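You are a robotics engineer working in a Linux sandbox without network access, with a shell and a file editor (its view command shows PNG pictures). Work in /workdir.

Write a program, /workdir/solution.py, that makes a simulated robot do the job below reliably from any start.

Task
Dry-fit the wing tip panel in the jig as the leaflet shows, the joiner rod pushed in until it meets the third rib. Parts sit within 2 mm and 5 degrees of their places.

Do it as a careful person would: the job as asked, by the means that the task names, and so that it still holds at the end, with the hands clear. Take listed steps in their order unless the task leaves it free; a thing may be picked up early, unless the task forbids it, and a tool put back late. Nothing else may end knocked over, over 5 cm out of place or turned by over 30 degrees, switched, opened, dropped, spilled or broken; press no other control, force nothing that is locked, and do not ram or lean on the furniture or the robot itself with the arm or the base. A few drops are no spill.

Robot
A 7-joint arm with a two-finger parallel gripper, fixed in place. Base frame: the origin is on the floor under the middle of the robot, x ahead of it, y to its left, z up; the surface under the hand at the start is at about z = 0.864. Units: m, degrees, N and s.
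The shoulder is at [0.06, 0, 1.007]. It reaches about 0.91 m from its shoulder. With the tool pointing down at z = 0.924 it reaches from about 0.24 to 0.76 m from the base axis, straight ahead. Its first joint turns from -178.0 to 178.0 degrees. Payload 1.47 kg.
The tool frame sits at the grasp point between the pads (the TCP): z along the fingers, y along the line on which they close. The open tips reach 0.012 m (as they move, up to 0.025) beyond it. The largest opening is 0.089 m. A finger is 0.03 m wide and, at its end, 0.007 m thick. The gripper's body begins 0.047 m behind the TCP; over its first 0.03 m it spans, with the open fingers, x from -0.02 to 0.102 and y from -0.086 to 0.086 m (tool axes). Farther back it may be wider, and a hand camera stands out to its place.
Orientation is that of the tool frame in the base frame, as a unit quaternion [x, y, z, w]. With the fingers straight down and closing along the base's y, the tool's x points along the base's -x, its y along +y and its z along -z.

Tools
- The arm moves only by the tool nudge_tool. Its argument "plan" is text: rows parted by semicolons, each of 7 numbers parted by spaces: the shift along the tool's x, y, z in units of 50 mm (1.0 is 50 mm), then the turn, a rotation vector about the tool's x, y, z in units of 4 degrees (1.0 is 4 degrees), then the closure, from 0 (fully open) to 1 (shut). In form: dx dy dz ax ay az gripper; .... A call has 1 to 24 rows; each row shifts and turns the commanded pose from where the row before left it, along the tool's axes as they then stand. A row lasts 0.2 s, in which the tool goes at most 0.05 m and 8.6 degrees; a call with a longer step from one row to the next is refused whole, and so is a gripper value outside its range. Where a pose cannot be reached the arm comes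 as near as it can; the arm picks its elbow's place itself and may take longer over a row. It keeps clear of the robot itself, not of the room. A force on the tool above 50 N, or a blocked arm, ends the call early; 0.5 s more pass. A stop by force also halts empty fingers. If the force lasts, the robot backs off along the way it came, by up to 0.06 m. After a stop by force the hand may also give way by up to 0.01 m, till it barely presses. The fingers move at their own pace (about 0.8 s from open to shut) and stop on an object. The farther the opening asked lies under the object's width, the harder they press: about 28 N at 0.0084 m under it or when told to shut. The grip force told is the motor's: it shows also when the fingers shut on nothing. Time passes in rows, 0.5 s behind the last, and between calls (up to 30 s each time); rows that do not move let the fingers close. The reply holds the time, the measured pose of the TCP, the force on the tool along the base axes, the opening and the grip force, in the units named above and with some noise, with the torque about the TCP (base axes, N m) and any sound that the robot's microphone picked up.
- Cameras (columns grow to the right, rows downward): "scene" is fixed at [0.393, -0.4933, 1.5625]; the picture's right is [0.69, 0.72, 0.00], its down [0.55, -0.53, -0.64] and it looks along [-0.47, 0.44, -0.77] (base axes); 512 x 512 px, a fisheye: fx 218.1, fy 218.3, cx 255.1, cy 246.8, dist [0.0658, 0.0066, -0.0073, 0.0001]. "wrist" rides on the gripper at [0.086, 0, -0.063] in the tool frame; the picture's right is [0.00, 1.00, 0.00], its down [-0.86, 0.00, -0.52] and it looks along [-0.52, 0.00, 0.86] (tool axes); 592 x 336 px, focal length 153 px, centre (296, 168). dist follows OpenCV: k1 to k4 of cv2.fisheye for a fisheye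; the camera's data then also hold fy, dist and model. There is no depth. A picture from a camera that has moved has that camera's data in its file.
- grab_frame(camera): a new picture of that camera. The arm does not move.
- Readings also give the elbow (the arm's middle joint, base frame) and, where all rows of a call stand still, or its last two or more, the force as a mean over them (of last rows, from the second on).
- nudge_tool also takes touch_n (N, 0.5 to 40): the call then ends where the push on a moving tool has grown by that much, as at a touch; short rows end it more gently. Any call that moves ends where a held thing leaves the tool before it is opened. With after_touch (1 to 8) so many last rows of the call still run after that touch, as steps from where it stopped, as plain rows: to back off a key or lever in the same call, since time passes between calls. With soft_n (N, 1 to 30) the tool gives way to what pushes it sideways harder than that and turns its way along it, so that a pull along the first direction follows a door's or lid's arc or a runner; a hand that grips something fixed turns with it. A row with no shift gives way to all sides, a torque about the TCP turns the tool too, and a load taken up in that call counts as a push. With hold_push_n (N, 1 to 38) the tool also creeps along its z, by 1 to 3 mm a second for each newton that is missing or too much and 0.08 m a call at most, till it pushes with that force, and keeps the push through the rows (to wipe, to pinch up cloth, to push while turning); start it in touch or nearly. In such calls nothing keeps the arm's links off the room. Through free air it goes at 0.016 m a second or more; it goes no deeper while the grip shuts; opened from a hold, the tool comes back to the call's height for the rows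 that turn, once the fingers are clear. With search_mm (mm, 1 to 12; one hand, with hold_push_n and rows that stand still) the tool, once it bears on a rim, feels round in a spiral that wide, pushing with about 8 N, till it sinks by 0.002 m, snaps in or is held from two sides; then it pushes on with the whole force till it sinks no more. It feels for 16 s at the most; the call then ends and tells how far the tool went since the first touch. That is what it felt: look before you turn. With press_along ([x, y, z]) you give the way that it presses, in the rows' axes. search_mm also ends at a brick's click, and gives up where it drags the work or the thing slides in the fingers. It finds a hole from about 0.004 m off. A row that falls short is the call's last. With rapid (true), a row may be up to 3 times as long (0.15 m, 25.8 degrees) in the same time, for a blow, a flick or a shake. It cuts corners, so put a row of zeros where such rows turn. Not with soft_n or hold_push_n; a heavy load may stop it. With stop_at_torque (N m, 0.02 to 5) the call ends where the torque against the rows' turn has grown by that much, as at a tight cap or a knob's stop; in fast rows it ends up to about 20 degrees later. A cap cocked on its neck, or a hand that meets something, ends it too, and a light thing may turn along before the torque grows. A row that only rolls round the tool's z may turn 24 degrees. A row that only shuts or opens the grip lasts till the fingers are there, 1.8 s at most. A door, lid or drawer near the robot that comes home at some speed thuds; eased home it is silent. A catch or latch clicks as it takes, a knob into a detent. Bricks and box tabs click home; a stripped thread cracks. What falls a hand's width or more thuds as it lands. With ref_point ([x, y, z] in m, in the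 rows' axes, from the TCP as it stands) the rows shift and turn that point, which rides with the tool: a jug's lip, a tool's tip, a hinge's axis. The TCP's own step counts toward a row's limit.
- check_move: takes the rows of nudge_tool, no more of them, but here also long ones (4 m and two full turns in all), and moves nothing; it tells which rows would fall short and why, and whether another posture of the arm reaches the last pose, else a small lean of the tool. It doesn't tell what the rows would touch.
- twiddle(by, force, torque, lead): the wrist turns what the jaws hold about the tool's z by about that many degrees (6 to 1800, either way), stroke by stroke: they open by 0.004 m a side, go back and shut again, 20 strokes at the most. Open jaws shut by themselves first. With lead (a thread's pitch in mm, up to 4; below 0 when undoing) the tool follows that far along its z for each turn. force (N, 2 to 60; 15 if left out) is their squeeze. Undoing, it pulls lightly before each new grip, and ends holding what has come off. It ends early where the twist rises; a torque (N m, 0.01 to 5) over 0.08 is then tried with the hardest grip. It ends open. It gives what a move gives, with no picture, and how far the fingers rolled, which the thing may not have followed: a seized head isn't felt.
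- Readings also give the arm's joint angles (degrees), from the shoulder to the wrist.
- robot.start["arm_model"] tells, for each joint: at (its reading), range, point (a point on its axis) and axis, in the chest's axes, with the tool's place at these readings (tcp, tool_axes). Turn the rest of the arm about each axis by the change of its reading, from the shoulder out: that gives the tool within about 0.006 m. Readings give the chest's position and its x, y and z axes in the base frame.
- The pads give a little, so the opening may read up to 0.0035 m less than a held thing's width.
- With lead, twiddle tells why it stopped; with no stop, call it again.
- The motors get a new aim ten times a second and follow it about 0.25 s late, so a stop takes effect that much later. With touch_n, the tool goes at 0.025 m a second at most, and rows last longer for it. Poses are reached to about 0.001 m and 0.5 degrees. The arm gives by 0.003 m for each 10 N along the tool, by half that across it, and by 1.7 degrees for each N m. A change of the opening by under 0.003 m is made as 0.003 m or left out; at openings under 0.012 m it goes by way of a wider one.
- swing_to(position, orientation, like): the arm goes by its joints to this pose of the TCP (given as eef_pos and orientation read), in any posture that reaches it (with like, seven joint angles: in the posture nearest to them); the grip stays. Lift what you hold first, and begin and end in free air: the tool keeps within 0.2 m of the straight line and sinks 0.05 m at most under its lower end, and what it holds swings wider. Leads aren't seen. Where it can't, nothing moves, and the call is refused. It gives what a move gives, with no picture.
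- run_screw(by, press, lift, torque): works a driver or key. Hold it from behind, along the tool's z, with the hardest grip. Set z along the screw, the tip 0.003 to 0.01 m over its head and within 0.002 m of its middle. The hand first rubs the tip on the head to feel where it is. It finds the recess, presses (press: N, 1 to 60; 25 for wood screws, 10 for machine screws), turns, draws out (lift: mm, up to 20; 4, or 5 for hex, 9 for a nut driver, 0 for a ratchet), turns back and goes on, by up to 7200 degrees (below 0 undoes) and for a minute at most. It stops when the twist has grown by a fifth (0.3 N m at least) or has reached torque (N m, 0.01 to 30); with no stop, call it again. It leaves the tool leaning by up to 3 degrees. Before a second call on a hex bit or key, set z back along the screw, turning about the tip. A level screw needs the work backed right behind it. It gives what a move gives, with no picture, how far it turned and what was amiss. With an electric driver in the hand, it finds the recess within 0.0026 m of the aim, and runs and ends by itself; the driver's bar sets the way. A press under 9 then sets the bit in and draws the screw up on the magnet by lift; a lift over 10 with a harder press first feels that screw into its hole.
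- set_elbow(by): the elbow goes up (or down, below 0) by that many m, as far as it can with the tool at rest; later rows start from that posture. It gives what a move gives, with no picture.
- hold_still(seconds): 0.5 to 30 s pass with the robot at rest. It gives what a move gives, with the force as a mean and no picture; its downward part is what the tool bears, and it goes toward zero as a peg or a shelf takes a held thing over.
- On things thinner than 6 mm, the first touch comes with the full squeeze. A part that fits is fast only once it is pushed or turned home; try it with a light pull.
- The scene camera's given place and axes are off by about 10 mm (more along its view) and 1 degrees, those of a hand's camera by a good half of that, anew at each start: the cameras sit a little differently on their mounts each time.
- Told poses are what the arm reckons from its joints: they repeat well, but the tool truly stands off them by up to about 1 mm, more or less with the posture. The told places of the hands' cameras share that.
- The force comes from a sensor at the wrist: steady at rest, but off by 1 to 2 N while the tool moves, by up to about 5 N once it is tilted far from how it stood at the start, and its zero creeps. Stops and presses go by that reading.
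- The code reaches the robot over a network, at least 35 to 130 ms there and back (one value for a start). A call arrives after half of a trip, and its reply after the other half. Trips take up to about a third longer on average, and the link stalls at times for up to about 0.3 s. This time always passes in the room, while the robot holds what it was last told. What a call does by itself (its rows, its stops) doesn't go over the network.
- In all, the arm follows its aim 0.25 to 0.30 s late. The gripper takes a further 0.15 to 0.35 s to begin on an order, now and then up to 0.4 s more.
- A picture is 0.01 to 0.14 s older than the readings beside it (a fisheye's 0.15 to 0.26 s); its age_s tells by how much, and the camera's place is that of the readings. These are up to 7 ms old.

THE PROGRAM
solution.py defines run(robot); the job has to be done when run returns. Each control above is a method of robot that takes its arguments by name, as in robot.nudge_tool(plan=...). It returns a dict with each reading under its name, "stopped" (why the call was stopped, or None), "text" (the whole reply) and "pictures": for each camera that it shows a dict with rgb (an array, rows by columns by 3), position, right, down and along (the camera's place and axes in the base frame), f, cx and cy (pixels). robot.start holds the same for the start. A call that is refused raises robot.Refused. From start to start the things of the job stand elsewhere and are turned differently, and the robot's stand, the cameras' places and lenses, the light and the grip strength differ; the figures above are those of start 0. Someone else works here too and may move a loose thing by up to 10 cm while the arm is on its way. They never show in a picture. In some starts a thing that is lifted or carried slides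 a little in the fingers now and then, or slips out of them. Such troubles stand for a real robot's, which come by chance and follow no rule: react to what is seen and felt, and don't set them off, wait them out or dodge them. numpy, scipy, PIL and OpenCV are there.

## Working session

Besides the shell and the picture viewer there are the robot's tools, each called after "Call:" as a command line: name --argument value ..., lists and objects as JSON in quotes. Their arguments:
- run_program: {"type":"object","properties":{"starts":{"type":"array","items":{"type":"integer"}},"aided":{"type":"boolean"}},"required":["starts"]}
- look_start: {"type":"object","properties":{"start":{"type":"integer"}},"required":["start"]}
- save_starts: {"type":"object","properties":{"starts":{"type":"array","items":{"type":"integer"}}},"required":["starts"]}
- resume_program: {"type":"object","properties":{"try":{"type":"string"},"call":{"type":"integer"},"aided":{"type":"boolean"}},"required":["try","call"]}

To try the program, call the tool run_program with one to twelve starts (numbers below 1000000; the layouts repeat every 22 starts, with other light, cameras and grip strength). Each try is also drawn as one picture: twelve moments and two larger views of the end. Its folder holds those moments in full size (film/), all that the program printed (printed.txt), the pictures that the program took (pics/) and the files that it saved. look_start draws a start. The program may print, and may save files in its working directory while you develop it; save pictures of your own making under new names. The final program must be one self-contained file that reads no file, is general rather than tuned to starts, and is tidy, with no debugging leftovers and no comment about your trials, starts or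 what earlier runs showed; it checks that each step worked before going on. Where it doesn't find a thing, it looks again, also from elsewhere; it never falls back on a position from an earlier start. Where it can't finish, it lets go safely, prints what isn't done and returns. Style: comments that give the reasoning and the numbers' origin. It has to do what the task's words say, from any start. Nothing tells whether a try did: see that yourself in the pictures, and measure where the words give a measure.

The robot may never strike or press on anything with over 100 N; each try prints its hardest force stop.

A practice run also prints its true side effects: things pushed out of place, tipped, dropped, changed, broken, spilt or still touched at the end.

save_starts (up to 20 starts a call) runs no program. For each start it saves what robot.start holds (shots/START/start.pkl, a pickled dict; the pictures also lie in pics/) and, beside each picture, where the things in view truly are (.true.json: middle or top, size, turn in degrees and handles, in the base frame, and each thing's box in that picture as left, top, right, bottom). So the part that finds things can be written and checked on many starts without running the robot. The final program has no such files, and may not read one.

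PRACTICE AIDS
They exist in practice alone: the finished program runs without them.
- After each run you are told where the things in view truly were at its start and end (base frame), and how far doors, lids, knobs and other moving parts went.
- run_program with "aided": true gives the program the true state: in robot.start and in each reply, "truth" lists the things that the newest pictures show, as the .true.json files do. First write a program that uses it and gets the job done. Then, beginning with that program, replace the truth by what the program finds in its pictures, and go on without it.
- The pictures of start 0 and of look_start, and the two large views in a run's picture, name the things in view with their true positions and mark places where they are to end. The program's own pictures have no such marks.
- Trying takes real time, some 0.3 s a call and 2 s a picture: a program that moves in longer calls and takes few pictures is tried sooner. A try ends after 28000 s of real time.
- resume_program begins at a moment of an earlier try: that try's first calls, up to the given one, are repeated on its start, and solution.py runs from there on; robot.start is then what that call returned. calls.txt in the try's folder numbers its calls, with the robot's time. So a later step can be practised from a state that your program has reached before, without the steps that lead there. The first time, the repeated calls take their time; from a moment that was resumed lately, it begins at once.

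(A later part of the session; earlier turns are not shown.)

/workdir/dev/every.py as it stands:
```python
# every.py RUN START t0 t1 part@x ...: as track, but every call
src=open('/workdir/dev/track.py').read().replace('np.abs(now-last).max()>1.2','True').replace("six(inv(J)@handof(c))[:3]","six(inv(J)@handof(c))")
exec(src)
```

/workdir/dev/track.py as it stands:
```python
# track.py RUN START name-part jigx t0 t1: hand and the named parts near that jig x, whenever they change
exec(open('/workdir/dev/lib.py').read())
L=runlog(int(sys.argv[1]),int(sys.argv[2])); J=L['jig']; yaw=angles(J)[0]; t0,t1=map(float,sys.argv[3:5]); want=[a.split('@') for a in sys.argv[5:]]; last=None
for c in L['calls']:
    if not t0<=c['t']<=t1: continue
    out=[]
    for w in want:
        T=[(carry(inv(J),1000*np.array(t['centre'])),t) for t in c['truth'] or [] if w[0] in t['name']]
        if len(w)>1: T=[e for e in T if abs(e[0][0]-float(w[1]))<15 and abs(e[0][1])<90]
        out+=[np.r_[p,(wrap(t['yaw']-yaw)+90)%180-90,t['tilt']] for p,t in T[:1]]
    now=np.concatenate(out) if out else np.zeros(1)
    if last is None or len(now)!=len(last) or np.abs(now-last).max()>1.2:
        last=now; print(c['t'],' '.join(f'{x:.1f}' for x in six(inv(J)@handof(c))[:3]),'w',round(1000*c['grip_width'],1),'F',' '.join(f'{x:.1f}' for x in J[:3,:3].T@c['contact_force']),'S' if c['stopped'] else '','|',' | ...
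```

```bash
cd /workdir; cat src/60_fit.py src/70_run.py
```

```text
    # ------------------------------------------------------------ setting parts into the jig

    def present(self, place, height):
        """Holds the part over its place and measures how it lies in the hand. Gives the view from there and the jig
        as that view has it: the arm's small errors change with its posture, and cancel within one picture."""
        arm, shape = self.arm, self.arm.part.shape
        # Only the tail's end tells how a rib or the block lies lengthwise, so that is held over the white plan.
        tailed = shape in (RIB, TIP_BLOCK)
        arm.travel(leaning(above(self.jig @ frame(0, -25 * tailed) @ place, height) @ inv(arm.held)), self.bench + CLEAR)
        view, body = arm.look(), [Body(shape, arm.held)]
        rough = fit([view], view.hand, body, (4, 0, 0, 0, 0, 0), reaches=(7, 3)).pose if tailed else view.hand
        seen = fit([view], rough, body, (1, 0.4, 0.4, 0.3, 0.4, 0.3))
        arm.held = inv(view.hand) @ seen.pose @ arm.held
        others = [Body(shape, view.hand @ arm.held), *placed(self.jig, self.fitted)]
        jig = fit([view], self.jig, alone(JIG), (1, 1, 0.5, 0.1, 0.1, 0.3), others).pose
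        print('   in hand', untwist(inv(view.hand) @ seen.pose), seen.support, arm.opening, 'jig', untwist(inv(self.jig) @ jig))  #D
        return view, level(jig, self.jig[2, 3])

    def sweep(self, about, move):
        """Bears lightly on what is in the way and slides to and fro, so that an edge drops into its gap. Move is a shift
        and turn in the frame about. The hand ends midway between the walls that it meets; tells whether it met two."""
        arm, start, walls = self.arm, above(self.arm.aim, -1), []
        arm.follow([start])
        for side in (1, -1, 1):
            end = about @ twist(side * move) @ inv(about) @ start
            if arm.follow([between(arm.aim, end, share) for share in (0.25, 0.5, 0.75, 1)], touch_n=4):
                # A stop takes the downward push off as well.
                walls.append(arm.aim)
                start = above(start, -0.7)
                arm.follow([above(arm.aim, -0.7)])
            if len(walls) == 2 or (side < 0 and not walls):
                break
        ends = walls or [start]
        arm.follow([between(arm.aim, between(ends[0], ends[-1], 0.5), share) for share in (0.5, 1)])
        print('      sweep', move, [np.round(untwist(inv(about) @ wall @ inv(start) @ about) @ move / norm(move), 1) for wall in walls], about[:3, :3].T @ arm.force)  #D
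        return len(walls) == 2

    def seat(self, goal, held, moves, within, probe=(0, 0, 0), tilt=frame(), beyond=2):
        """Lowers a frame that the hand holds to its goal. Where it stops short, it is swept by one of the moves
        after the other, till the probe point is within that height of its place. Gives the height that is left."""
        arm, force = self.arm, 2
        for move in (*moves, None):
            arm.feel(goal @ level(inv(goal) @ arm.aim @ held, -beyond) @ tilt @ inv(held), force, 3)
            height = carry(inv(goal) @ arm.pose @ held, probe)[2] - probe[2]
            print('    down', bool(arm.reply['stopped']), round(height, 1), untwist(inv(goal) @ arm.pose @ held), goal[:3, :3].T @ arm.force)  #D
            if height < within or move is None:
                return height
            # Between two walls the part is in its gap, and a firmer push overcomes their friction.
            force = 4 if self.sweep(goal, move) else 2

    def press(self, point, moves):
        """Feels with the shut fingertips how far a part's top stands over that point of the jig. A part that stands
        proud is rubbed to and fro, so that it slides off whatever it rides on. The hand leans, so only the
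        tips' edge on the robot's side bears."""
        arm, spot = self.arm, self.jig @ frame(*point)
        hand = leaning(spot @ frame(0, 7, -tip_height(0), 180), spot @ frame(yaw=90), least=12)
        arm.set_opening(0)
        arm.travel(leaning(above(hand, 14)), self.bench + CLEAR)
        print('   press', point)  #D
        height = self.seat(spot, inv(hand) @ spot, moves, 1, beyond=5)
        self.withdraw()
        return height

    # Each put_ method brings the held part to its place and tells whether it went in far enough to be let go.

    def put_spar(self, place):
        arm = self.arm
        goal = self.present(place, 30)[1] @ place
        # The root post is taller than the stop at the tip, so the spar can be run up to it first.
        arm.go(goal @ frame(3, 0, 30) @ inv(arm.held))
        arm.feel(goal @ frame(3, 0, 17) @ inv(arm.held), 2)
        arm.feel(goal @ frame(-4, 0, 17) @ inv(arm.held), 1.5)
        print('    post', untwist(inv(goal) @ arm.pose @ arm.held))  #D
        arm.follow([goal @ frame((inv(goal) @ arm.pose @ arm.held)[0, 3] + 0.6, 0, 17) @ inv(arm.held)])
        return self.seat(goal, arm.held, [2 * ALONG, 2 * ACROSS, 3 * ALONG, 3 * ACROSS], 3) < 5.5

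    def put_edge(self, place):
        arm = self.arm
        # Front edge first: tilted like that it comes down behind the front guides with its tail still high.
        tilt = frame(0, -11.5, 2.2, roll=7) @ frame(0, 13)
        jig = self.present(place @ tilt, 12)[1]
        arm.go(above(jig @ place @ tilt, 10) @ inv(arm.held))
        height = self.seat(jig @ place @ level(tilt), arm.held, [2.5 * ALONG] * 2, 1, tilt=frame(roll=7))
        arm.feel(jig @ frame(0, -5) @ inv(jig) @ arm.aim, 4)
        print('    guides', untwist(inv(jig @ place @ level(tilt)) @ arm.pose @ arm.held), jig[:3, :3].T @ arm.force)  #D
        return height < 8

    def put_rib(self, place):
        arm, station = self.arm, place[0, 3]
        view, jig = self.present(place, 37)
        # Spar and trailing edge have some play, so the rib is aimed at slot and notch as they lie.
        others = [Body(RIB, view.hand @ arm.held), Body(JIG, jig), *placed(jig, self.fitted[2:])]
        spar, edge = (fit([view], jig @ body.pose, alone(body.shape), (0.6, 0.3, 0.2, 0.2, 0.05, 0.15), others)
                      for body in self.fitted[:2])
        slot, notch = carry(inv(jig) @ spar.pose, [station, 0, 0]), carry(inv(jig) @ edge.pose, [station, -10, 0])
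        print('   slot', slot - [station, SPAR_Y, 0], spar.support, 'notch', notch - [station, 62.3, 0], edge.support)  #D
        goal = jig @ frame(*slot[:2], 0, -np.degrees(np.arctan2(*(notch - slot)[:2])))
        held = arm.held @ frame(0, SPAR_Y - RIB_Y)
        # The tail is kept up till the slot is on the spar: dragged to and fro it would tip the trailing edge over.
        raised = frame(roll=2.5)
        arm.go(above(goal, 37) @ raised @ inv(held))
        height = self.seat(goal, held, [2.5 * ACROSS, 2 * ALONG, 2.5 * ACROSS, 3.5 * ALONG, 5 * ACROSS], 5.5, tilt=raised)
        if height >= 5.5:
            # A rib that has slid down in the fingers reads too high; but on the spar it is held from both sides.
            if not self.sweep(goal, 3 * ACROSS):
                return False
            held = above(held, 1 - height)
        self.seat(goal, held, [1.5 * ROUND, 2.5 * ROUND], 5, probe=(0, 97, 0))
        return True

    def put_block(self, place):
        arm = self.arm
        goal = self.present(frame(2) @ place, 34)[1] @ place @ frame(0, SPAR_Y - RIB_Y)
        held = arm.held @ frame(0, SPAR_Y - RIB_Y)
        # It passes the last rib's crown at a distance, and closes up to it over the spar.
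        arm.go(goal @ frame(2, 0, 34) @ inv(held))
        arm.feel(goal @ frame(2, 0, 23) @ inv(held), 2)
        arm.feel(goal @ frame(0, 0, 21) @ inv(held), 2)
        # One finger comes down on that rib, which leaves the block to slide the rest of the way.
        rest = 27 - inv(held)[2, 3]
        height = self.seat(goal, held, [2 * ACROSS, 1.5 * ALONG, 3 * ACROSS, 1.5 * ROUND, 2.5 * ALONG], rest + 1.2)
        arm.follow([above(arm.aim, 1)])
        return height < 14

    def put_stick(self, place):
        arm, margin = self.arm, self.jig @ frame(-46, -92, 1, 180)
        # A stick that has tipped in the fingers would rock a rib out of its notch. So it is first brought down over
        # the plan's free margin, which levels it. There its end also shows, as it does not against the wooden bench.
        arm.travel(above(margin, CLEAR - BOARD), self.bench + CLEAR)
        arm.feel(margin, 8, 10)
        print('   margin', bool(arm.reply['stopped']), six(inv(margin) @ arm.pose), arm.force)  #D
        arm.go(above(margin, 12), 6)
        view = arm.look()
        seen = fit([view], view.hand, [Body(arm.part.shape, arm.held)], (5, 0, 0, 0, 0, 0), reaches=(24, 12, 5, 2))
        print('   slid', untwist(inv(view.hand) @ seen.pose)[0])  #D
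        arm.held = inv(view.hand) @ seen.pose @ arm.held
        goal = self.present(place, 22)[1] @ place
        arm.go(above(goal, 14) @ inv(arm.held))
        return self.seat(goal, arm.held, [2 * ACROSS, 2.5 * ALONG, ROUND, 3 * ACROSS], 2) < 4

    def thread(self, tip, face, lever):
        """Feeds the rod's tip through the bore in the rib with that face, pecking round its rim if need be.
        For that the rod swivels about a point that far behind the face. Tells whether it got through."""
        arm = self.arm
        line = arm.aim @ tip @ frame(face - (inv(self.jig) @ arm.aim @ tip)[0, 3])
        for peck in range(30):
            y, z = 0.45 * np.sqrt(peck) * np.array([np.cos(2.4 * peck), np.sin(2.4 * peck)])      # a sunflower's spiral
            aside = line @ frame(-lever) @ frame(yaw=np.degrees(y / lever), pitch=-np.degrees(z / lever)) @ frame(lever)
            arm.follow(arm.way_to(aside @ frame(-3) @ inv(tip), 5))
            arm.touch(aside @ frame(7) @ inv(tip), 2, 5)
            print('    peck', round(y, 1), round(z, 1), six(inv(self.jig) @ arm.pose @ tip) - [face, 0, 0, 0, 0, 0], self.jig[:3, :3].T @ arm.force)  #D
            if (inv(self.jig) @ arm.pose @ tip)[0, 3] > face + 4:
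                self.ease()
                return True
        return False

    def ease(self):
        """The ribs are loose, and a rod that is fed too high lifts them. So it is let down onto the bore's floor."""
        self.arm.feel(above(self.arm.aim, -3), 1, 1)
        print('    eased', bool(self.arm.reply['stopped']), six(inv(self.jig) @ self.arm.pose), self.jig[:3, :3].T @ self.arm.force)  #D

    def shift_along(self, distance):
        """The aim, moved along the jig toward the tip."""
        return self.jig @ frame(distance) @ inv(self.jig) @ self.arm.aim

    def put_rod(self, place):
        """Feeds the rod through the two bored ribs, as far as the hand can go beside the root post."""
        arm, jig = self.arm, self.jig
        # The rod is round, so the hand can lean about it to reach the far end of the jig.
        high = jig @ frame(-136, BORE[0], 25)
        tip = inv(leaning(high @ inv(arm.held @ frame(65)), high @ frame(yaw=90))) @ high
        arm.travel(high @ inv(tip), self.bench + CLEAR)
        # The camera cannot tell how high the tip is in the hand; a touch on the plan can.
        touched = arm.touch(above(high, -28) @ inv(tip), 1.2, 2)
        error = (inv(jig) @ arm.pose @ tip)[2, 3] - 5
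        print('    plan', touched, error, jig[:3, :3].T @ arm.force)  #D
        if touched and error < 9:
            # Between the pads the rod can only have slid or tipped along the fingers.
            tip = frame(z=-error / arm.pose[2, 2]) @ tip
            arm.go(jig @ frame(-136, *BORE) @ inv(tip), 5)
            if self.thread(tip, STATIONS[0] - 1.5, 128):
                arm.touch(arm.aim @ tip @ frame(STATIONS[1] - 6 - (inv(jig) @ arm.aim @ tip)[0, 3]) @ inv(tip), 3, 5)
                self.ease()
                if self.thread(tip, STATIONS[1] - 1.5, 50):
                    arm.touch(self.shift_along(-180 - (inv(jig) @ arm.pose)[0, 3]), 3, 5)
                    print('    fed', six(inv(jig) @ arm.pose @ tip), jig[:3, :3].T @ arm.force)  #D
                    return True
        arm.follow(arm.way_to(self.shift_along(-136 - (inv(jig) @ arm.pose @ tip)[0, 3]), 3))
        return False

    def push_rod(self, place):
        """Pushes the rod home with the side of the shut fingers. Gives how far its end stands out beyond its place."""
        arm, end = self.arm, self.jig @ place @ frame(-65)
        # The fingers come down behind the end of a rod that has only just entered the second bore.
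        pusher = leaning(end @ frame(-72, 4, -6), end @ frame(-72, 0, 0, 90))
        arm.grip(0)
        arm.travel(pusher, self.bench + CLEAR)
        for force in (3, 6):
            arm.touch(end @ frame(62) @ inv(end) @ pusher, force, 5)
            # With the rod against the third rib, the finger's middle reads 14.1 mm from the place of the rod's end.
            proud = -(inv(end) @ arm.pose)[0, 3] - 14.1
            print('    pushed', proud, self.jig[:3, :3].T @ arm.force)  #D
            if proud < 1.2:
                break
        arm.follow(arm.way_to(self.shift_along(-12), 6))
        self.withdraw()
        return proud

    # ------------------------------------------------------------ the steps

    def fetch(self, part):
        """If the tip block could not be taken by its crown where it lay, it is set down and taken afresh."""
        self.pick(part)
        if part is BLOCK and norm(untwist(self.arm.held @ BLOCK.grip)) > 4:
            self.stow()
            self.pick(part)

    def insert(self, step):
        """Puts the held part in and lets go; tells whether it went in. Let go too high, it would fall over."""
        try:
            seated = step.put(self, step.place)
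        except Trouble:
            seated = False
        if seated:
            self.release(step.part.width + step.part.play)
        else:
            print('    GAVE UP')  #D
            self.withdraw()
        return seated

    def standing_out(self, step):
        """By how much the part is felt to stand out of its place, at each of its marks. Pressing drives it home."""
        heights = [self.press(*mark) for mark in step.marks] or [self.push_rod(step.place)]
        print('   heights', np.round(heights, 1))  #D
        return np.array(heights)

    def install(self, step):
        """Fetches a part, puts it in and feels whether it is home. One that is not is taken out and put in again.
        Tells whether it went in at the first go."""
        part, place, proud = step.part, self.jig @ step.place, None
        for attempt in range(9):
            try:
                if self.arm.part:
                    # It did not go in. Every other time it is taken back for a fresh grip.
                    if attempt % 2 == 0:
                        self.stow()
                        self.fetch(part)
                elif proud is None:
                    self.fetch(part)
                elif part is JOINER_ROD and min(proud) > 0:
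                    break                # lifting it would pull the ribs out
                elif min(proud) <= -3.5 or not self.take(part, above(place, np.mean(proud))):
                    self.recover(part, place)
                    self.fetch(part)
                proud = self.standing_out(step) if self.insert(step) else None
            except Dropped as drop:
                print('DROPPED', drop)  #D
                self.withdraw()
                self.recover(part, drop.pose)
                proud = None
            if proud is not None and is_home(proud):
                self.fitted.append(Body(part.shape, step.place))
                return attempt == 0
        raise Trouble(f"the {part.name} does not go into its place")

    def press_again(self, steps, marks):
        """Presses parts home once more, the last one first, at so many of their marks."""
        for step in reversed(steps):
            for chances in (2, 1, 0):
                if is_home([self.press(*mark) for mark in step.marks[:marks]]):
                    break
                if not chances:
                    raise Trouble(f"the {step.part.name} has come out of its place")
                if step.part.shape is RIB:
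                    # Its tail may have jumped the notch. A pinch squares it over the notch again.
                    tail = self.jig @ step.place @ frame(0, 40, 9, 90)
                    self.close_on(leaning(tail, tail), 26)
                    self.release(26)

    def stand_back(self):
        """Takes the hand well clear, to where its camera shows the whole panel."""
        self.arm.travel(leaning(frame(*self.jig[:2, 3], self.bench + 200, bearing(self.jig)) @ frame(-50)), self.bench + CLEAR)

    def let_go(self):
        """Ends safely: what the hand holds goes back onto its stand, or else is set down where it is."""
        arm = self.arm
        try:
            self.withdraw()
            if arm.part:
                self.stow()
        except (Trouble, Dropped, arm.robot.Refused):
            self.set_aside()


def is_home(proud):
    """Seated parts read from 1.7 mm low to 0.3 mm high, and what rides on something reads 3 mm or more."""
    return -3.5 < min(proud) and max(proud) < 1.5


# A step of the leaflet: the part, its place in the jig, how it is put in, and the marks at which it is pressed.
# A mark is a point on the part's top and the ways to rub it there.
Step = namedtuple("Step", "part place put marks")


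def both_ends(y, z, *moves):
    return [((x, y, z), moves) for x in (-100, 100)]


def leaflet(job):
    """The steps in their order. Which rib goes where is told when their turn comes."""
    yield Step(MAIN_SPAR, frame(0, SPAR_Y), Job.put_spar, both_ends(-39.5, 17.4, 2 * ALONG))
    yield Step(EDGE, frame(0, 72.2), Job.put_edge, both_ends(75, 3.7, 2.5 * ACROSS, 2.5 * ALONG))
    for rib, x in zip(job.sort_ribs(), STATIONS):
        yield Step(rib, frame(x, RIB_Y), Job.put_rib, [((x, 45, 11.7), [1.5 * ALONG, 2.5 * ALONG, 4 * ALONG]), ((x, -28, 26.9), [ACROSS])])
    yield Step(BLOCK, frame(137.3, RIB_Y), Job.put_block,
               [((145, -28, 26.9), [2 * ALONG, 2 * ROUND, 2 * ACROSS]), ((145, 45, 11.7), [1.5 * ALONG])])
    yield Step(NOSE, frame(-10.5, -74, 13.5), Job.put_stick, both_ends(-78, 15.6, 2 * ACROSS, 2 * ALONG))
    yield Step(CAP, frame(-10.5, SPAR_Y, 21), Job.put_stick, both_ends(-40, 26.6, 2 * ACROSS, 2 * ALONG))
    yield Step(JOINER_ROD, frame(STATIONS[2] - 1.5 - 65, *BORE), Job.put_rod, [])


def run(robot):
    job, done = Job(robot), []
    try:
        job.survey()
        for step in leaflet(job):
            # Pulling a part out again or feeding the rod may lift the others, and pressing the dowel rocks the ribs on
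            # their round chins. The spar is not pressed again: it lies under the ribs and goes down with them.
            if not job.install(step):
                job.press_again(done[1:], marks=2)
            elif step.part in (NOSE, JOINER_ROD):
                job.press_again(done[1:], marks=1)
            done.append(step)
        job.stand_back()
        print("The panel is dry-fitted, with the joiner rod against the third rib.")
    except (Trouble, robot.Refused) as trouble:
        left = [part.name for part in PARTS if not any(step.part is part for step in done)]
        print(f"Not done: {trouble}. Not fitted: {', '.join(left) or 'nothing'}.")
        try:
            job.let_go()
        except (Trouble, robot.Refused) as trouble:
            print(f"The hand could not be brought clear: {trouble}.")
```

```bash
cd /workdir; cat go.sh build.sh gos.sh; cat exp/e10.py; cat src/90_debug.py; python3 dev/every.py 51 103 1085 1125 dowel 'top spar' 'stick rest'
```

```text
#!/bin/bash
# [X='python settings'] go.sh [run state]: build, for a fresh start or for a resume; prints the call number
cd /workdir
if [ -n "$1" ]; then echo "RESUME = ('$1', '$2')" > /tmp/r.py; t=$(grep "KEEP $2 " runs/$1/notes.txt | awk '{print $4}'); awk -v t=$t '$2==t {print; exit}' runs/$1/calls.txt; else echo "RESUME = None" > /tmp/r.py; fi
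echo "DROP = []; $X" >> /tmp/r.py
./build.sh /tmp/r.py exp/e8.py exp/e5.py
#!/bin/bash
# build.sh main.py : program parts + debug hooks + an experiment
cd /workdir; cat src/[1-7]*.py src/90_debug.py "$@" > solution.py; python3 -m py_compile solution.py
#!/bin/bash
# gos.sh run search: build for a resume at a recorded search; prints the call number
cd /workdir; echo "RESUME = ('$1', $2)" > /tmp/r.py; t=$(grep "search $2\$" runs/$1/notes.txt | sed 's/.* t \([0-9.]*\) .*/\1/'); awk -v t=$t '$2==t {print; exit}' runs/$1/calls.txt
./build.sh /tmp/r.py exp/e9.py
def run(robot):
    quiet()
    job = restore(robot, RESUME[0] + f'/state_{RESUME[1]}.pkl'); arm = job.arm; LOG['jig'] = job.jig
    class Stop(Exception): pass
    def present(*a): raise Stop()
    job.present = present
    try:
        for part, x, pitch in ((NOSE, 0, 0), (NOSE, 7, 0), (NOSE, -7, 0), (NOSE, 0, 20), (NOSE, 2, 10), (CAP, 0, 0), (CAP, -5, 0), (CAP, 0, 18), (CAP, 5, 8)):
            view, stand = job.visit(part); pose = job.in_place([view], part, stand).pose
            grip = pose @ part.grip; pivot = frame(0, 0, 5)
            job.close_on(grip @ frame(x) @ pivot @ frame(pitch=pitch) @ inv(pivot), 17)
            job.waiting.remove(part); job.lift(part, inv(part.grip)); true = inv(grip @ frame(x)) @ pose
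            print('CASE', part.name, x, pitch, 't', arm.reply['t'])
            try: job.put_stick(None)
            except (Stop, Trouble) as e: print('   ->', repr(e), six(arm.held))
            job.stow()
    except Exception as e: print(traceback.format_exc()); builtins.print(repr(e))
    dump()


# ---------------------------------------------------------------- debug
import pickle, os, time, traceback, builtins, random
np.set_printoptions(precision=2, suppress=True, linewidth=200)
LOG = dict(views=[], calls=[], searches=[])
def six(p): return np.r_[p[:3, 3], angles(p)]
_look = Arm.look
def look(self):
    got = {}; grab = self.robot.grab_frame
    class R:
        def grab_frame(s, **k): got.update(grab(**k)); return got
    robot, self.robot = self.robot, R()
    try: v = _look(self)
    finally: self.robot = robot
    c = self.camera
    LOG['views'].append(dict(hand=v.hand, opening=self.opening, mount=c.mount, focal=c.focal, centre=c.centre, told=c.told, call=len(LOG['calls']), truth=got.get('truth'), t=got.get('t')))
    v.number = len(LOG['views']) - 1
    return v
Arm.look = look
_note = Arm.note
def note(self, reply):
    _note(self, reply)
    LOG['calls'].append({k: reply.get(k) for k in ('t', 'eef_pos', 'orientation', 'contact_force', 'torque', 'grip_width', 'grasp_force', 'joint angles', 'stopped', 'text', 'truth')})
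Arm.note = note
def dump(): pickle.dump(LOG, open('log.pkl', 'wb'))
def state(job):
    return dict(jig=job.jig, bench=job.bench, white=job.white, stands=dict(job.stands), waiting=[p.name for p in job.waiting],
              fitted=[([p.name for p in PARTS if p.shape is b.shape][0], b.pose) for b in job.fitted], mount=job.arm.camera.mount, told=job.arm.camera.told,
              focal=job.arm.camera.focal, centre=job.arm.camera.centre, aim=job.arm.aim, closure=job.arm.closure, extra=getattr(job, 'extra', None))
def keep(job, name):
    pickle.dump(state(job), open(f'state_{name}.pkl', 'wb')); print('KEEP', name, 't', job.arm.reply['t'])
def restore(robot, path):
    st = pickle.load(open('/workdir/runs/' + path, 'rb')); job = Job.__new__(Job); arm = job.arm = Arm.__new__(Arm)
    arm.robot = robot; arm.hold(None); arm.closure = st['closure']; arm.note(robot.start); arm.aim = st['aim']
    c = arm.camera = Camera.__new__(Camera); c.mount, c.told, c.focal, c.centre = st['mount'], st['told'], st['focal'], st['centre']
    job.jig, job.bench, job.white, job.stands, job.extra = st['jig'], st['bench'], st['white'], st['stands'], st['extra']
    job.waiting = [p for p in PARTS if p.name in st['waiting']]
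    job.fitted = [Body([p.shape for p in PARTS if p.name == n][0], pose) for n, pose in st['fitted']]
    arm.square_up(); return job
def quiet():
    out = open('notes.txt', 'w')
    def say(*a): builtins.print(*[round(float(x), 2) if isinstance(x, (float, np.floating)) else x for x in a], file=out, flush=True)
    globals()['print'] = say
_sort = Job.sort_ribs
def sort_ribs(job):
    if not getattr(job, 'extra', None): job.extra = [p.name for p in _sort(job)]; print(job.extra)
    return [[p for p in PARTS if p.name == n][0] for n in job.extra]
Job.sort_ribs = sort_ribs
_over = Job.look_over
def look_over(job, line):
    LOG['searches'].append(dict(state(job), line=line, first=len(LOG['views']))); print('  look over', six(inv(job.jig) @ line), 't', job.arm.reply['t'], 'search', len(LOG['searches']) - 1)
    return _over(job, line)
Job.look_over = look_over
NAMES = 'spar edge rib1 rib2 rib3 rib4 rib5 rib6 block nose cap rod'.split()
1085.7 -56.6 -221.4 22.0 -179.3 0.2 -11.9 w 14.8 F 0.6 0.4 -0.2  | -18.5 -221.1 2.7 1.0 13.0 | -19.3 -197.7 2.7 1.0 0.0 | -20.0 -175.8 -7.3 1.0 0.0
1086.5 -57.0 -222.3 58.5 -179.2 0.3 -11.9 w 14.8 F 0.7 0.6 -0.5  | -18.5 -221.1 2.7 1.0 13.0 | -19.3 -197.7 2.7 1.0 0.0 | -20.0 -175.8 -7.3 1.0 0.0
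1087.8 -56.9 -220.9 58.6 -179.3 0.2 -11.9 w 17.9 F 0.6 0.4 -0.4  | -18.5 -221.1 2.7 1.0 13.0 | -19.3 -197.7 2.7 1.0 0.0 | -20.0 -175.8 -7.3 1.0 0.0
1089.0 -56.8 -220.8 42.5 -179.3 0.2 -11.9 w 17.9 F 0.7 0.1 -0.1  | -18.5 -221.1 2.7 1.0 13.0 | -19.3 -197.7 2.7 1.0 0.0 | -20.0 -175.8 -7.3 1.0 0.0
1090.6 -67.4 -221.0 43.0 -179.3 0.2 -12.0 w 17.9 F 0.4 0.4 -0.4  | -18.5 -221.1 2.7 1.0 13.0 | -19.3 -197.7 2.7 1.0 0.0 | -20.0 -175.8 -7.3 1.0 0.0
1091.5 -67.4 -221.0 43.1 -179.3 0.2 -11.9 w 17.9 F 0.7 0.3 -0.3  | -18.5 -221.1 2.7 1.0 13.0 | -19.3 -197.7 2.7 1.0 0.0 | -20.0 -175.8 -7.3 1.0 0.0
1092.8 -67.4 -221.1 26.1 -179.3 0.2 -11.9 w 17.9 F 0.8 0.0 -0.3  | -18.5 -221.1 2.7 1.0 13.0 | -19.3 -197.7 2.7 1.0 0.0 | -20.0 -175.8 -7.3 1.0 0.0
1094.6 -67.2 -221.5 -2.9 -179.3 0.2 -11.9 w 17.9 F 0.6 0.6 -0.3  | -18.5 -221.1 2.7 1.0 13.0 | -19.3 -197.7 2.7 1.0 0.0 | -20.0 -175.8 -7.3 1.0 0.0
1096.3 -67.3 -221.6 -2.7 -179.8 0.2 -11.9 w 5.7 F 0.4 0.3 -0.2  | -19.3 -221.8 2.7 0.0 15.0 | -19.3 -197.7 2.7 1.0 0.0 | -20.0 -175.8 -7.3 1.0 0.0
1097.7 -67.3 -221.2 22.8 -179.7 0.1 -11.9 w 5.7 F 0.8 0.1 -0.6  | -18.5 -221.1 28.7 0.0 15.0 | -19.3 -197.7 2.7 1.0 0.0 | -20.0 -175.8 -7.3 1.0 0.0
1098.5 -67.4 -221.9 58.3 -179.8 0.2 -11.9 w 6.0 F 1.4 0.4 -0.8  | -22.8 -216.8 41.7 6.0 30.0 | -19.3 -197.7 2.7 1.0 0.0 | -20.0 -175.8 -7.3 1.0 0.0
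1099.9 -44.5 -92.6 57.9 179.3 0.1 0.5 w 6.8 F 0.1 -2.6 -0.2  | 1.2 -95.2 41.7 -4.0 37.0 | 130.7 -241.5 -13.3 -63.0 92.0 | -18.6 -164.5 -7.3 10.0 0.0
1102.8 -45.8 -91.8 0.5 -179.9 0.1 -0.1 w 6.0 F 0.3 0.1 0.5  | 4.0 -90.9 4.7 0.0 7.0 | 130.7 -241.5 -13.3 -63.0 90.0 | -18.6 -164.5 -7.3 10.0 0.0
1104.0 -45.8 -92.3 12.6 180.0 -0.1 -0.2 w 6.0 F 0.8 0.3 -0.5  | 3.3 -91.6 15.7 0.0 7.0 | 130.7 -241.5 -13.3 -63.0 90.0 | -18.6 -164.5 -7.3 10.0 0.0
1105.1 -45.4 -92.6 57.4 -179.9 -0.1 -0.1 w 6.0 F 0.7 0.6 -0.4  | 3.3 -91.6 60.7 0.0 7.0 | 130.7 -241.5 -13.3 -63.0 90.0 | -18.6 -164.5 -7.3 10.0 0.0
1106.5 -62.5 -221.5 58.1 -179.4 -0.0 -11.9 w 6.0 F -0.1 0.5 -0.5  | -12.9 -221.1 61.7 1.0 19.0 | 130.7 -241.5 -13.3 -63.0 90.0 | -18.6 -164.5 -7.3 10.0 0.0
1107.4 -62.2 -220.4 57.8 -179.4 0.0 -11.8 w 6.0 F 0.6 0.2 -0.5  | -12.9 -219.6 61.7 1.0 19.0 | 130.7 -241.5 -13.3 -63.0 90.0 | -18.6 -164.5 -7.3 10.0 0.0
1109.6 -62.3 -220.9 17.8 -179.4 0.0 -11.8 w 6.0 F 0.4 0.4 -0.3  | -13.6 -220.3 21.7 1.0 19.0 | 130.7 -241.5 -13.3 -63.0 90.0 | -18.6 -164.5 -7.3 10.0 0.0
1111.8 -61.8 -220.4 -1.2 -179.4 0.0 -11.8 w 6.0 F 0.6 0.0 -0.1 S | -12.2 -220.3 2.7 1.0 19.0 | 130.7 -241.5 -13.3 -63.0 90.0 | -18.6 -164.5 -7.3 10.0 0.0
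1113.5 -61.9 -220.3 -1.2 -179.4 0.0 -11.8 w 14.8 F 0.6 0.3 -0.4  | -12.2 -220.3 -0.3 1.0 13.0 | 130.7 -241.5 -13.3 -63.0 90.0 | -18.6 -164.5 -7.3 10.0 0.0
1114.7 -61.6 -221.1 23.7 -179.3 0.1 -11.9 w 14.8 F 0.8 0.1 -0.7  | -12.2 -220.3 -0.3 1.0 13.0 | 130.7 -241.5 -13.3 -63.0 90.0 | -18.6 -164.5 -7.3 10.0 0.0
1115.4 -61.7 -221.1 23.9 -179.3 0.1 -11.9 w 14.8 F 0.5 0.4 -0.6  | -12.2 -220.3 -0.3 1.0 13.0 | 130.7 -241.5 -13.3 -63.0 90.0 | -18.6 -164.5 -7.3 10.0 0.0
1116.2 -61.7 -220.9 58.9 -179.4 -0.1 -12.0 w 14.8 F 0.3 0.3 -0.2  | -12.2 -220.3 -0.3 1.0 13.0 | 130.7 -241.5 -13.3 -63.0 90.0 | -18.6 -164.5 -7.3 10.0 0.0
1117.6 -57.2 -220.2 58.7 -179.3 -0.0 -11.9 w 17.9 F 0.5 0.2 0.0  | -12.2 -220.3 -0.3 1.0 13.0 | 130.7 -241.5 -13.3 -63.0 90.0 | -18.6 -164.5 -7.3 10.0 0.0
1118.5 -57.2 -220.2 58.8 -179.3 -0.0 -11.9 w 17.9 F 0.6 0.3 0.0  | -12.2 -220.3 -0.3 1.0 13.0 | 130.7 -241.5 -13.3 -63.0 90.0 | -18.6 -164.5 -7.3 10.0 0.0
1119.7 -57.0 -220.6 42.6 -179.3 0.1 -11.9 w 17.9 F 0.8 0.0 -0.4  | -12.2 -220.3 -0.3 1.0 13.0 | 130.7 -241.5 -13.3 -63.0 90.0 | -18.6 -164.5 -7.3 10.0 0.0
1121.7 -57.6 -220.7 58.4 -179.3 -0.1 -12.0 w 88.9 F 0.5 0.2 -0.4  | -12.2 -220.3 -0.3 1.0 13.0 | 130.7 -241.5 -13.3 -63.0 90.0 | -18.6 -164.5 -7.3 10.0 0.0
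1124.1 -1.4 -221.3 152.9 109.7 0.0 0.2 w 88.9 F 0.8 0.4 -0.6  | -12.2 -220.3 -0.3 1.0 13.0 | 130.7 -241.5 -13.3 -63.0 90.0 | -18.6 -164.5 -7.3 10.0 0.0
1125.0 -1.6 -221.2 153.0 109.9 0.0 0.2 w 88.9 F 0.6 0.3 -0.3  | -12.2 -220.3 -0.3 1.0 13.0 | 130.7 -241.5 -13.3 -63.0 90.0 | -18.6 -164.5 -7.3 10.0 0.0
```

```bash
cd /workdir; cat runs/051_start103/notes.txt | tail -70; diff old/src_045/60_fit.py src/60_fit.py; cat dev/lib.py
```

```text
   elbow 29.6 18.3 0.58
leading edge dowel stand [ 0.52  0.48 -0.35  0.14 -0.11  0.26] 0.65
   part [ 0.85 -0.47 -0.23 -0.47  0.12  0.  ] 0.61
   grip 5.7 [ 0.8 -0.3 -0.1] [-0.15 -0.11 -0.08  0.25  0.07 -0.09]
CASE leading edge dowel 0 0 t 1069.2
   margin False [ 0.27 -0.08 -0.7  -0.01 -0.09 -0.21] [ 0.7  0.  -0.5]
   slid 0.78
   -> Stop() [-38.72  -0.     5.   180.     0.   -12.  ]
    down True -0.9 [ 0.34 -0.3  -0.9  -0.13 -0.26  0.26] [ 0.92  0.2  -0.1 ]
leading edge dowel stand [-0.33  0.67  0.17  0.12  0.08  0.19] 0.65
   part [-2.75 -0.62 -0.23 -0.23  0.16  0.  ] 0.54
   elbow 21.4 21.4 0.38
   grip 5.7 [ 0.5 -0.1 -0.2] [-0.08  0.54 -0.45 -0.2   0.24  0.13]
CASE leading edge dowel 7 0 t 1098.5
   margin False [-0.22 -0.19 -0.5   0.09  0.06 -0.15] [ 0.3 -0.1  0.5]
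   slid -4.49
   -> Stop() [ -43.99   -0.      5.   -180.     -0.    -12.  ]
   elbow 21.8 21.8 0.92
    down True 0.7 [ 0.35  0.11  0.74 -0.21 -0.02 -0.09] [ 0.57 -0.01 -0.1 ]
   elbow 21.0 21.0 0.59
leading edge dowel stand [ 4.39  3.44  1.59  2.87 -0.08  0.13] 0.23
   elbow 23.0 23.0 0.79
   spotted stick rest [0.1  0.11 0.22 0.26 0.38 0.4 ]
   elbow 21.1 0.8 0.46
   spotted stick rest [0.1  0.11 0.14 0.14 0.4  0.47]
   spotted stick rest [0.13 0.14 0.21 0.34]
   spotted stick rest [0.13 0.13 0.16 0.23 0.26 0.56]
   spotted stick rest [0.22 0.27]
   spotted stick rest [0.24 0.24]
   spotted stick rest [0.13 0.14 0.16 0.19 0.36 0.48]
   spotted stick rest [0.09 0.1  0.11 0.12 0.44 0.47]
   elbow 26.2 26.2 1.31
   spotted stick rest [0.06 0.09]
leading edge dowel stand [-0.34  1.15 -0.04  0.6   0.13 -0.02] 0.36
Traceback (most recent call last):
  File "solution.py", line 1749, in run
    view, stand = job.visit(part); pose = job.in_place([view], part, stand).pose
                  ~~~~~~~~~^^^^^^
  File "solution.py", line 929, in visit
    raise Trouble(f"the {part.stand.name} is nowhere to be seen")
<run_path>.Trouble: the stick rest is nowhere to be seen

127c127,137
<         arm = self.arm
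---
>         arm, margin = self.arm, self.jig @ frame(-46, -92, 1, 180)
>         # A stick that has tipped in the fingers would rock a rib out of its notch. So it is first brought down over
>         # the plan's free margin, which levels it. There its end also shows, as it does not against the wooden bench.
>         arm.travel(above(margin, CLEAR - BOARD), self.bench + CLEAR)
>         arm.feel(margin, 8, 10)
>         print('   margin', bool(arm.reply['stopped']), six(inv(margin) @ arm.pose), arm.force)  #D
>         arm.go(above(margin, 12), 6)
>         view = arm.look()
>         seen = fit([view], view.hand, [Body(arm.part.shape, arm.held)], (5, 0, 0, 0, 0, 0), reaches=(24, 12, 5, 2))
>         print('   slid', untwist(inv(view.hand) @ seen.pose)[0])  #D
>         arm.held = inv(view.hand) @ seen.pose @ arm.held
260,261c270,279
<             if not is_home([self.press(*mark) for mark in step.marks[:marks]]):
<                 raise Trouble(f"the {step.part.name} has come out of its place")
---
>             for chances in (2, 1, 0):
>                 if is_home([self.press(*mark) for mark in step.marks[:marks]]):
>                     break
>                 if not chances:
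>                     raise Trouble(f"the {step.part.name} has come out of its place")
>                 if step.part.shape is RIB:
>                     # Its tail may have jumped the notch. A pinch squares it over the notch again.
>                     tail = self.jig @ step.place @ frame(0, 40, 9, 90)
>                     self.close_on(leaning(tail, tail), 26)
>                     self.release(26)
# offline access to the program's parts
import sys, glob, pickle, json, time
sys.path.insert(0,'/workdir')
from mont import mont
exec(compile(''.join(open(_f).read() for _f in sorted(glob.glob('/workdir/src/[1-7]*.py'))),'src','exec'))
np.set_printoptions(precision=2,suppress=True,linewidth=170)
def old(run,k,cam=None):
    d=pickle.load(open(glob.glob(f'/workdir/runs/{run}*/*_{k:02d}.pkl')[0],'rb'))
    T=np.eye(4); T[:3,:3]=d['R']; T[:3,3]=d['eef']*1000; hand=T@inv(TOOL)
    if cam is None: cam=Camera(d,hand)
    return View(cam,d,hand,d['w']*1000)
class FakeRobot:
    def __init__(s,n): s.start=pickle.load(open(f'/workdir/shots/{n}/start.pkl','rb'))
def paint(view,groups=(),scale=2,gamma=.7,others=()):
    im=cv2.resize(view.image[...,::-1],None,fx=scale,fy=scale,interpolation=cv2.INTER_CUBIC); im=(255*np.clip(im,0,1)**gamma).astype(np.uint8)
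    cols=[(0,255,0),(255,0,255),(255,255,0),(0,0,255),(0,255,255)]
    for k,(pose,parts) in enumerate(groups):
        p,n=view.outline(pose,parts,others,1.5)
        for q in (view.pixels(carry(pose,p))+.5)*scale-.5: im[int(round(q[1])),int(round(q[0]))]=cols[k%5]
    return im
def six(p): return np.r_[p[:3,3],angles(p)]
def runlog(run,start):
    d=glob.glob(f'/workdir/runs/{run:03d}_start{start}')[0]; L=pickle.load(open(d+'/log.pkl','rb')); L['dir']=d
    L['files']=sorted(f for f in glob.glob(d+'/pics/*_wrist.png') if not f.endswith('000_wrist.png')); return L
def getview(L,k,cam=None):
    e=L['views'][k]; f=L['files'][k]; pic=json.load(open(f[:-3]+'json')); pic['rgb']=cv2.imread(f)[...,::-1].copy()
    if cam is None:
        cam=Camera(pic,e['hand']); cam.told,cam.mount,cam.focal,cam.centre=e['told'],e['mount'],e['focal'],e['centre']
    return View(cam,pic,e['hand'],e['opening'])
def dimfit(items,par,build,prior=1.0,sigma=(1,1,1,.3,.3,.3),reaches=(2,1.5,1.25,1.25),others=()):
    """items: list of [view,pose]; build(par)->parts. Fits the dims and each view's pose."""
    keys=list(par); p0=np.array([par[k] for k in keys],float); x=p0.copy(); G=[it[1] for it in items]
    def E(x):
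        out=[]
        for part in build(dict(zip(keys,x))): out.append(carry(part.pose,np.vstack([q.edges[:,:2] for q in part.shape])))
        return np.vstack(out)
    pr=np.array([prior.get(k,1.0) if isinstance(prior,dict) else prior for k in keys])
    for reach in reaches:
        parts=build(dict(zip(keys,x))); E0=E(x); dE=np.stack([(E(x+.01*e)-E0)/.01 for e in np.eye(len(x))],-1)
        n=len(x); N=n+6*len(items); H=np.zeros((N,N)); b=np.zeros(N); res=[]
        for i,it in enumerate(items):
            v=it[0]; it[1]=fit([v],it[1],parts,sigma,others,reaches=(reach,)).pose; pose=it[1]
            P,nr=v.outline(pose,parts,others)
            d=E0[:,1]-E0[:,0]; t=np.clip(np.einsum('nej,ej->ne',P[:,None]-E0[None,:,0],d)/((d*d).sum(1)+1e-9),0,1)
            k=norm(E0[None,:,0]+t[...,None]*d-P[:,None],axis=2).argmin(1); t=t[np.arange(len(P)),k][:,None,None]
            px,J6=slopes(lambda s:v.pixels(carry(pose@twist(s),P)),6); J6=np.einsum('ni,nij->nj',nr,J6)
            Jd=np.einsum('nj,njk->nk',J6[:,:3],(1-t)*dE[k,0]+t*dE[k,1]); o,w=v.nearest_edges(px,nr,reach); res.append(o[w>.3])
            w=w/(1+(o/(reach/3))**2)/.4**2; J=np.c_[Jd,J6]; ix=np.r_[:n,n+6*i:n+6*i+6]
            H[np.ix_(ix,ix)]+=J.T@(w[:,None]*J); b[ix]+=J.T@(w*o)
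            h=1/np.array(sigma)**2; H[ix[n:],ix[n:]]+=h; b[ix[n:]]-=h*untwist(inv(G[i])@pose)
        H[range(n),range(n)]+=1/pr**2; b[:n]-=(x-p0)/pr**2; s=np.linalg.solve(H,b); x+=s[:n]
        for i,it in enumerate(items): it[1]=it[1]@twist(s[n+6*i:n+6*i+6])
    print('mad',1.48*np.median(np.abs(np.concatenate(res))))
    r=dict(zip(keys,x)); print({k:round(float(v),2) for k,v in r.items()}); return r
def survey3():
    V=[old('006',0)]; cam=V[0].camera; V+=[old('006',k,cam) for k in range(1,61)]
    J=frame(267,523,880,-45); seen=[fit([v],comb(v,J,alone(JIG),(9,9,6,0,0,0),(1.5,1.5,2,1,1,1))[0],alone(JIG),[5,5,5,1,1,1],reaches=(3,2,1.5,1.25)).pose for v in V[:30]]
    J=calibrate(cam,V[:30],seen,880.3); print(six(J),untwist(inv(cam.told)@cam.mount)); return V,J
def views3():
    m,J=pickle.load(open('/workdir/dev/cal3.pkl','rb')); V=[old('006',0)]; cam=V[0].camera; cam.mount=m
    return V+[old('006',k,cam) for k in range(1,61)],J
def crop(v,im,pose,w=130,h=70,scale=4):
    c=v.pixels(pose[:3,3][None])[0]; x=int(np.clip(c[0]-w/2,0,592-w))*scale; y=int(np.clip(c[1]-h/2,0,336-h))*scale; return im[y:y+h*scale,x:x+w*scale]
def truth(n):
    T={}
    for f in glob.glob(f'/workdir/shots/{n}/pics/*.true.json'):
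        for t in json.load(open(f))['things']: T.setdefault(t['name'],t)
    return T
def handof(c):
    T=np.eye(4); T[:3,:3]=Rotation.from_quat(c['orientation']).as_matrix(); T[:3,3]=1000*np.array(c['eef_pos']); return T@inv(TOOL)
def after(L,t): return [k for k,e in enumerate(L['views']) if L['calls'][e['call']-1]['t']>t]
def save(ims,cols=2,name='a'):
    ims=list(ims); h,w=ims[0].shape[:2]; ims=[cv2.resize(i,(w,h)) for i in ims]+[np.zeros_like(ims[0])]*(-len(ims)%cols)
    cv2.imwrite(f'/workdir/v/{name}.png',np.vstack([np.hstack(ims[i:i+cols]) for i in range(0,len(ims),cols)]))
```

```bash
cd /workdir; cat dev/carry.py; cat dev/every.py; ls runs | cut -d_ -f1 | uniq -c | tail -22 | tr '\n' ' '; grep -n "KEEP\|DROP" runs/045_start103/notes.txt
```

```text
# carry.py RUN...: for each carry of a stick, the largest true in-hand change
exec(open('/workdir/dev/lib.py').read())
import os
names={'main spar':'spar','trailing':'TE','dowel':'dowel','top spar':'cap','joiner rod':'rod'}
for run in sys.argv[1:]:
  for d in sorted(glob.glob(f'/workdir/runs/{int(run):03d}_start*'),key=lambda d:int(d.split('start')[1])):
    if not os.path.exists(d+'/log.pkl'): continue
    n=int(d.split('start')[1]); L=runlog(int(run),n); base=None
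    if 'jig' not in L: continue
    J=L['jig']
    for k,c in enumerate(L['calls']):
        h=handof(c); T=c.get('truth') or []; closed=c['grasp_force']>8 and c['grip_width']>.0015
        if closed and base is None:
            near=[t for t in T if any(w in t['name'] for w in ('spar','edge','rib','block','rod')) and 'holder' not in t['name'] and 'rest' not in t['name']]
            def dd(t):
                q=carry(inv(h),1000*np.array(t['centre'])); return abs(q[1])*4+abs(q[0])*.3+abs(q[2])*.3
            if near:
                t=min(near,key=dd); base=(t['name'],carry(inv(h),1000*np.array(t['centre'])),c['t']); seq=[]
        elif base is not None and not closed:
            if seq and 'rib' not in base[0] and 'block' not in base[0]:
                m=max(seq,key=lambda e:norm(e[0]))
                if norm(m[0])>2.5: print(run,n,base[0],'t',base[2],'at',base[1],'max',m[0],'t',m[1],'w',m[2],'| end',seq[-1][0], 'endw',c['grip_width'])
            base=None
        elif base is not None:
            same=[t for t in T if t['name']==base[0]]
            if same: seq.append((carry(inv(h),1000*np.array(same[0]['centre']))-base[1],c['t'],c['grip_width']))
# every.py RUN START t0 t1 part@x ...: as track, but every call
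src=open('/workdir/dev/track.py').read().replace('np.abs(now-last).max()>1.2','True').replace("six(inv(J)@handof(c))[:3]","six(inv(J)@handof(c))")
exec(src)
      8 030       4 031       1 032       6 033       6 034      12 035       6 036      12 037       1 038      12 039       8 040       1 041       1 042       1 043       1 044      10 045       1 046       1 047       1 048       1 049       1 050       1 051 7:KEEP survey t 44.3
8:WILL DROP ['edge', 'rib2', 'rib4']
23:KEEP spar t 104.7
27:DROPPED the trailing edge slipped out of the fingers
52:KEEP edge t 198.8
75:KEEP rib1 t 274.8
79:DROPPED the rib 5 of the holder slipped out of the fingers
134:KEEP rib2 t 556.7
150:KEEP rib3 t 605.1
154:DROPPED the rib 3 of the holder slipped out of the fingers
203:KEEP rib4 t 841.4
218:KEEP rib5 t 887.6
236:KEEP rib6 t 942.6
263:KEEP block t 1054.8
```

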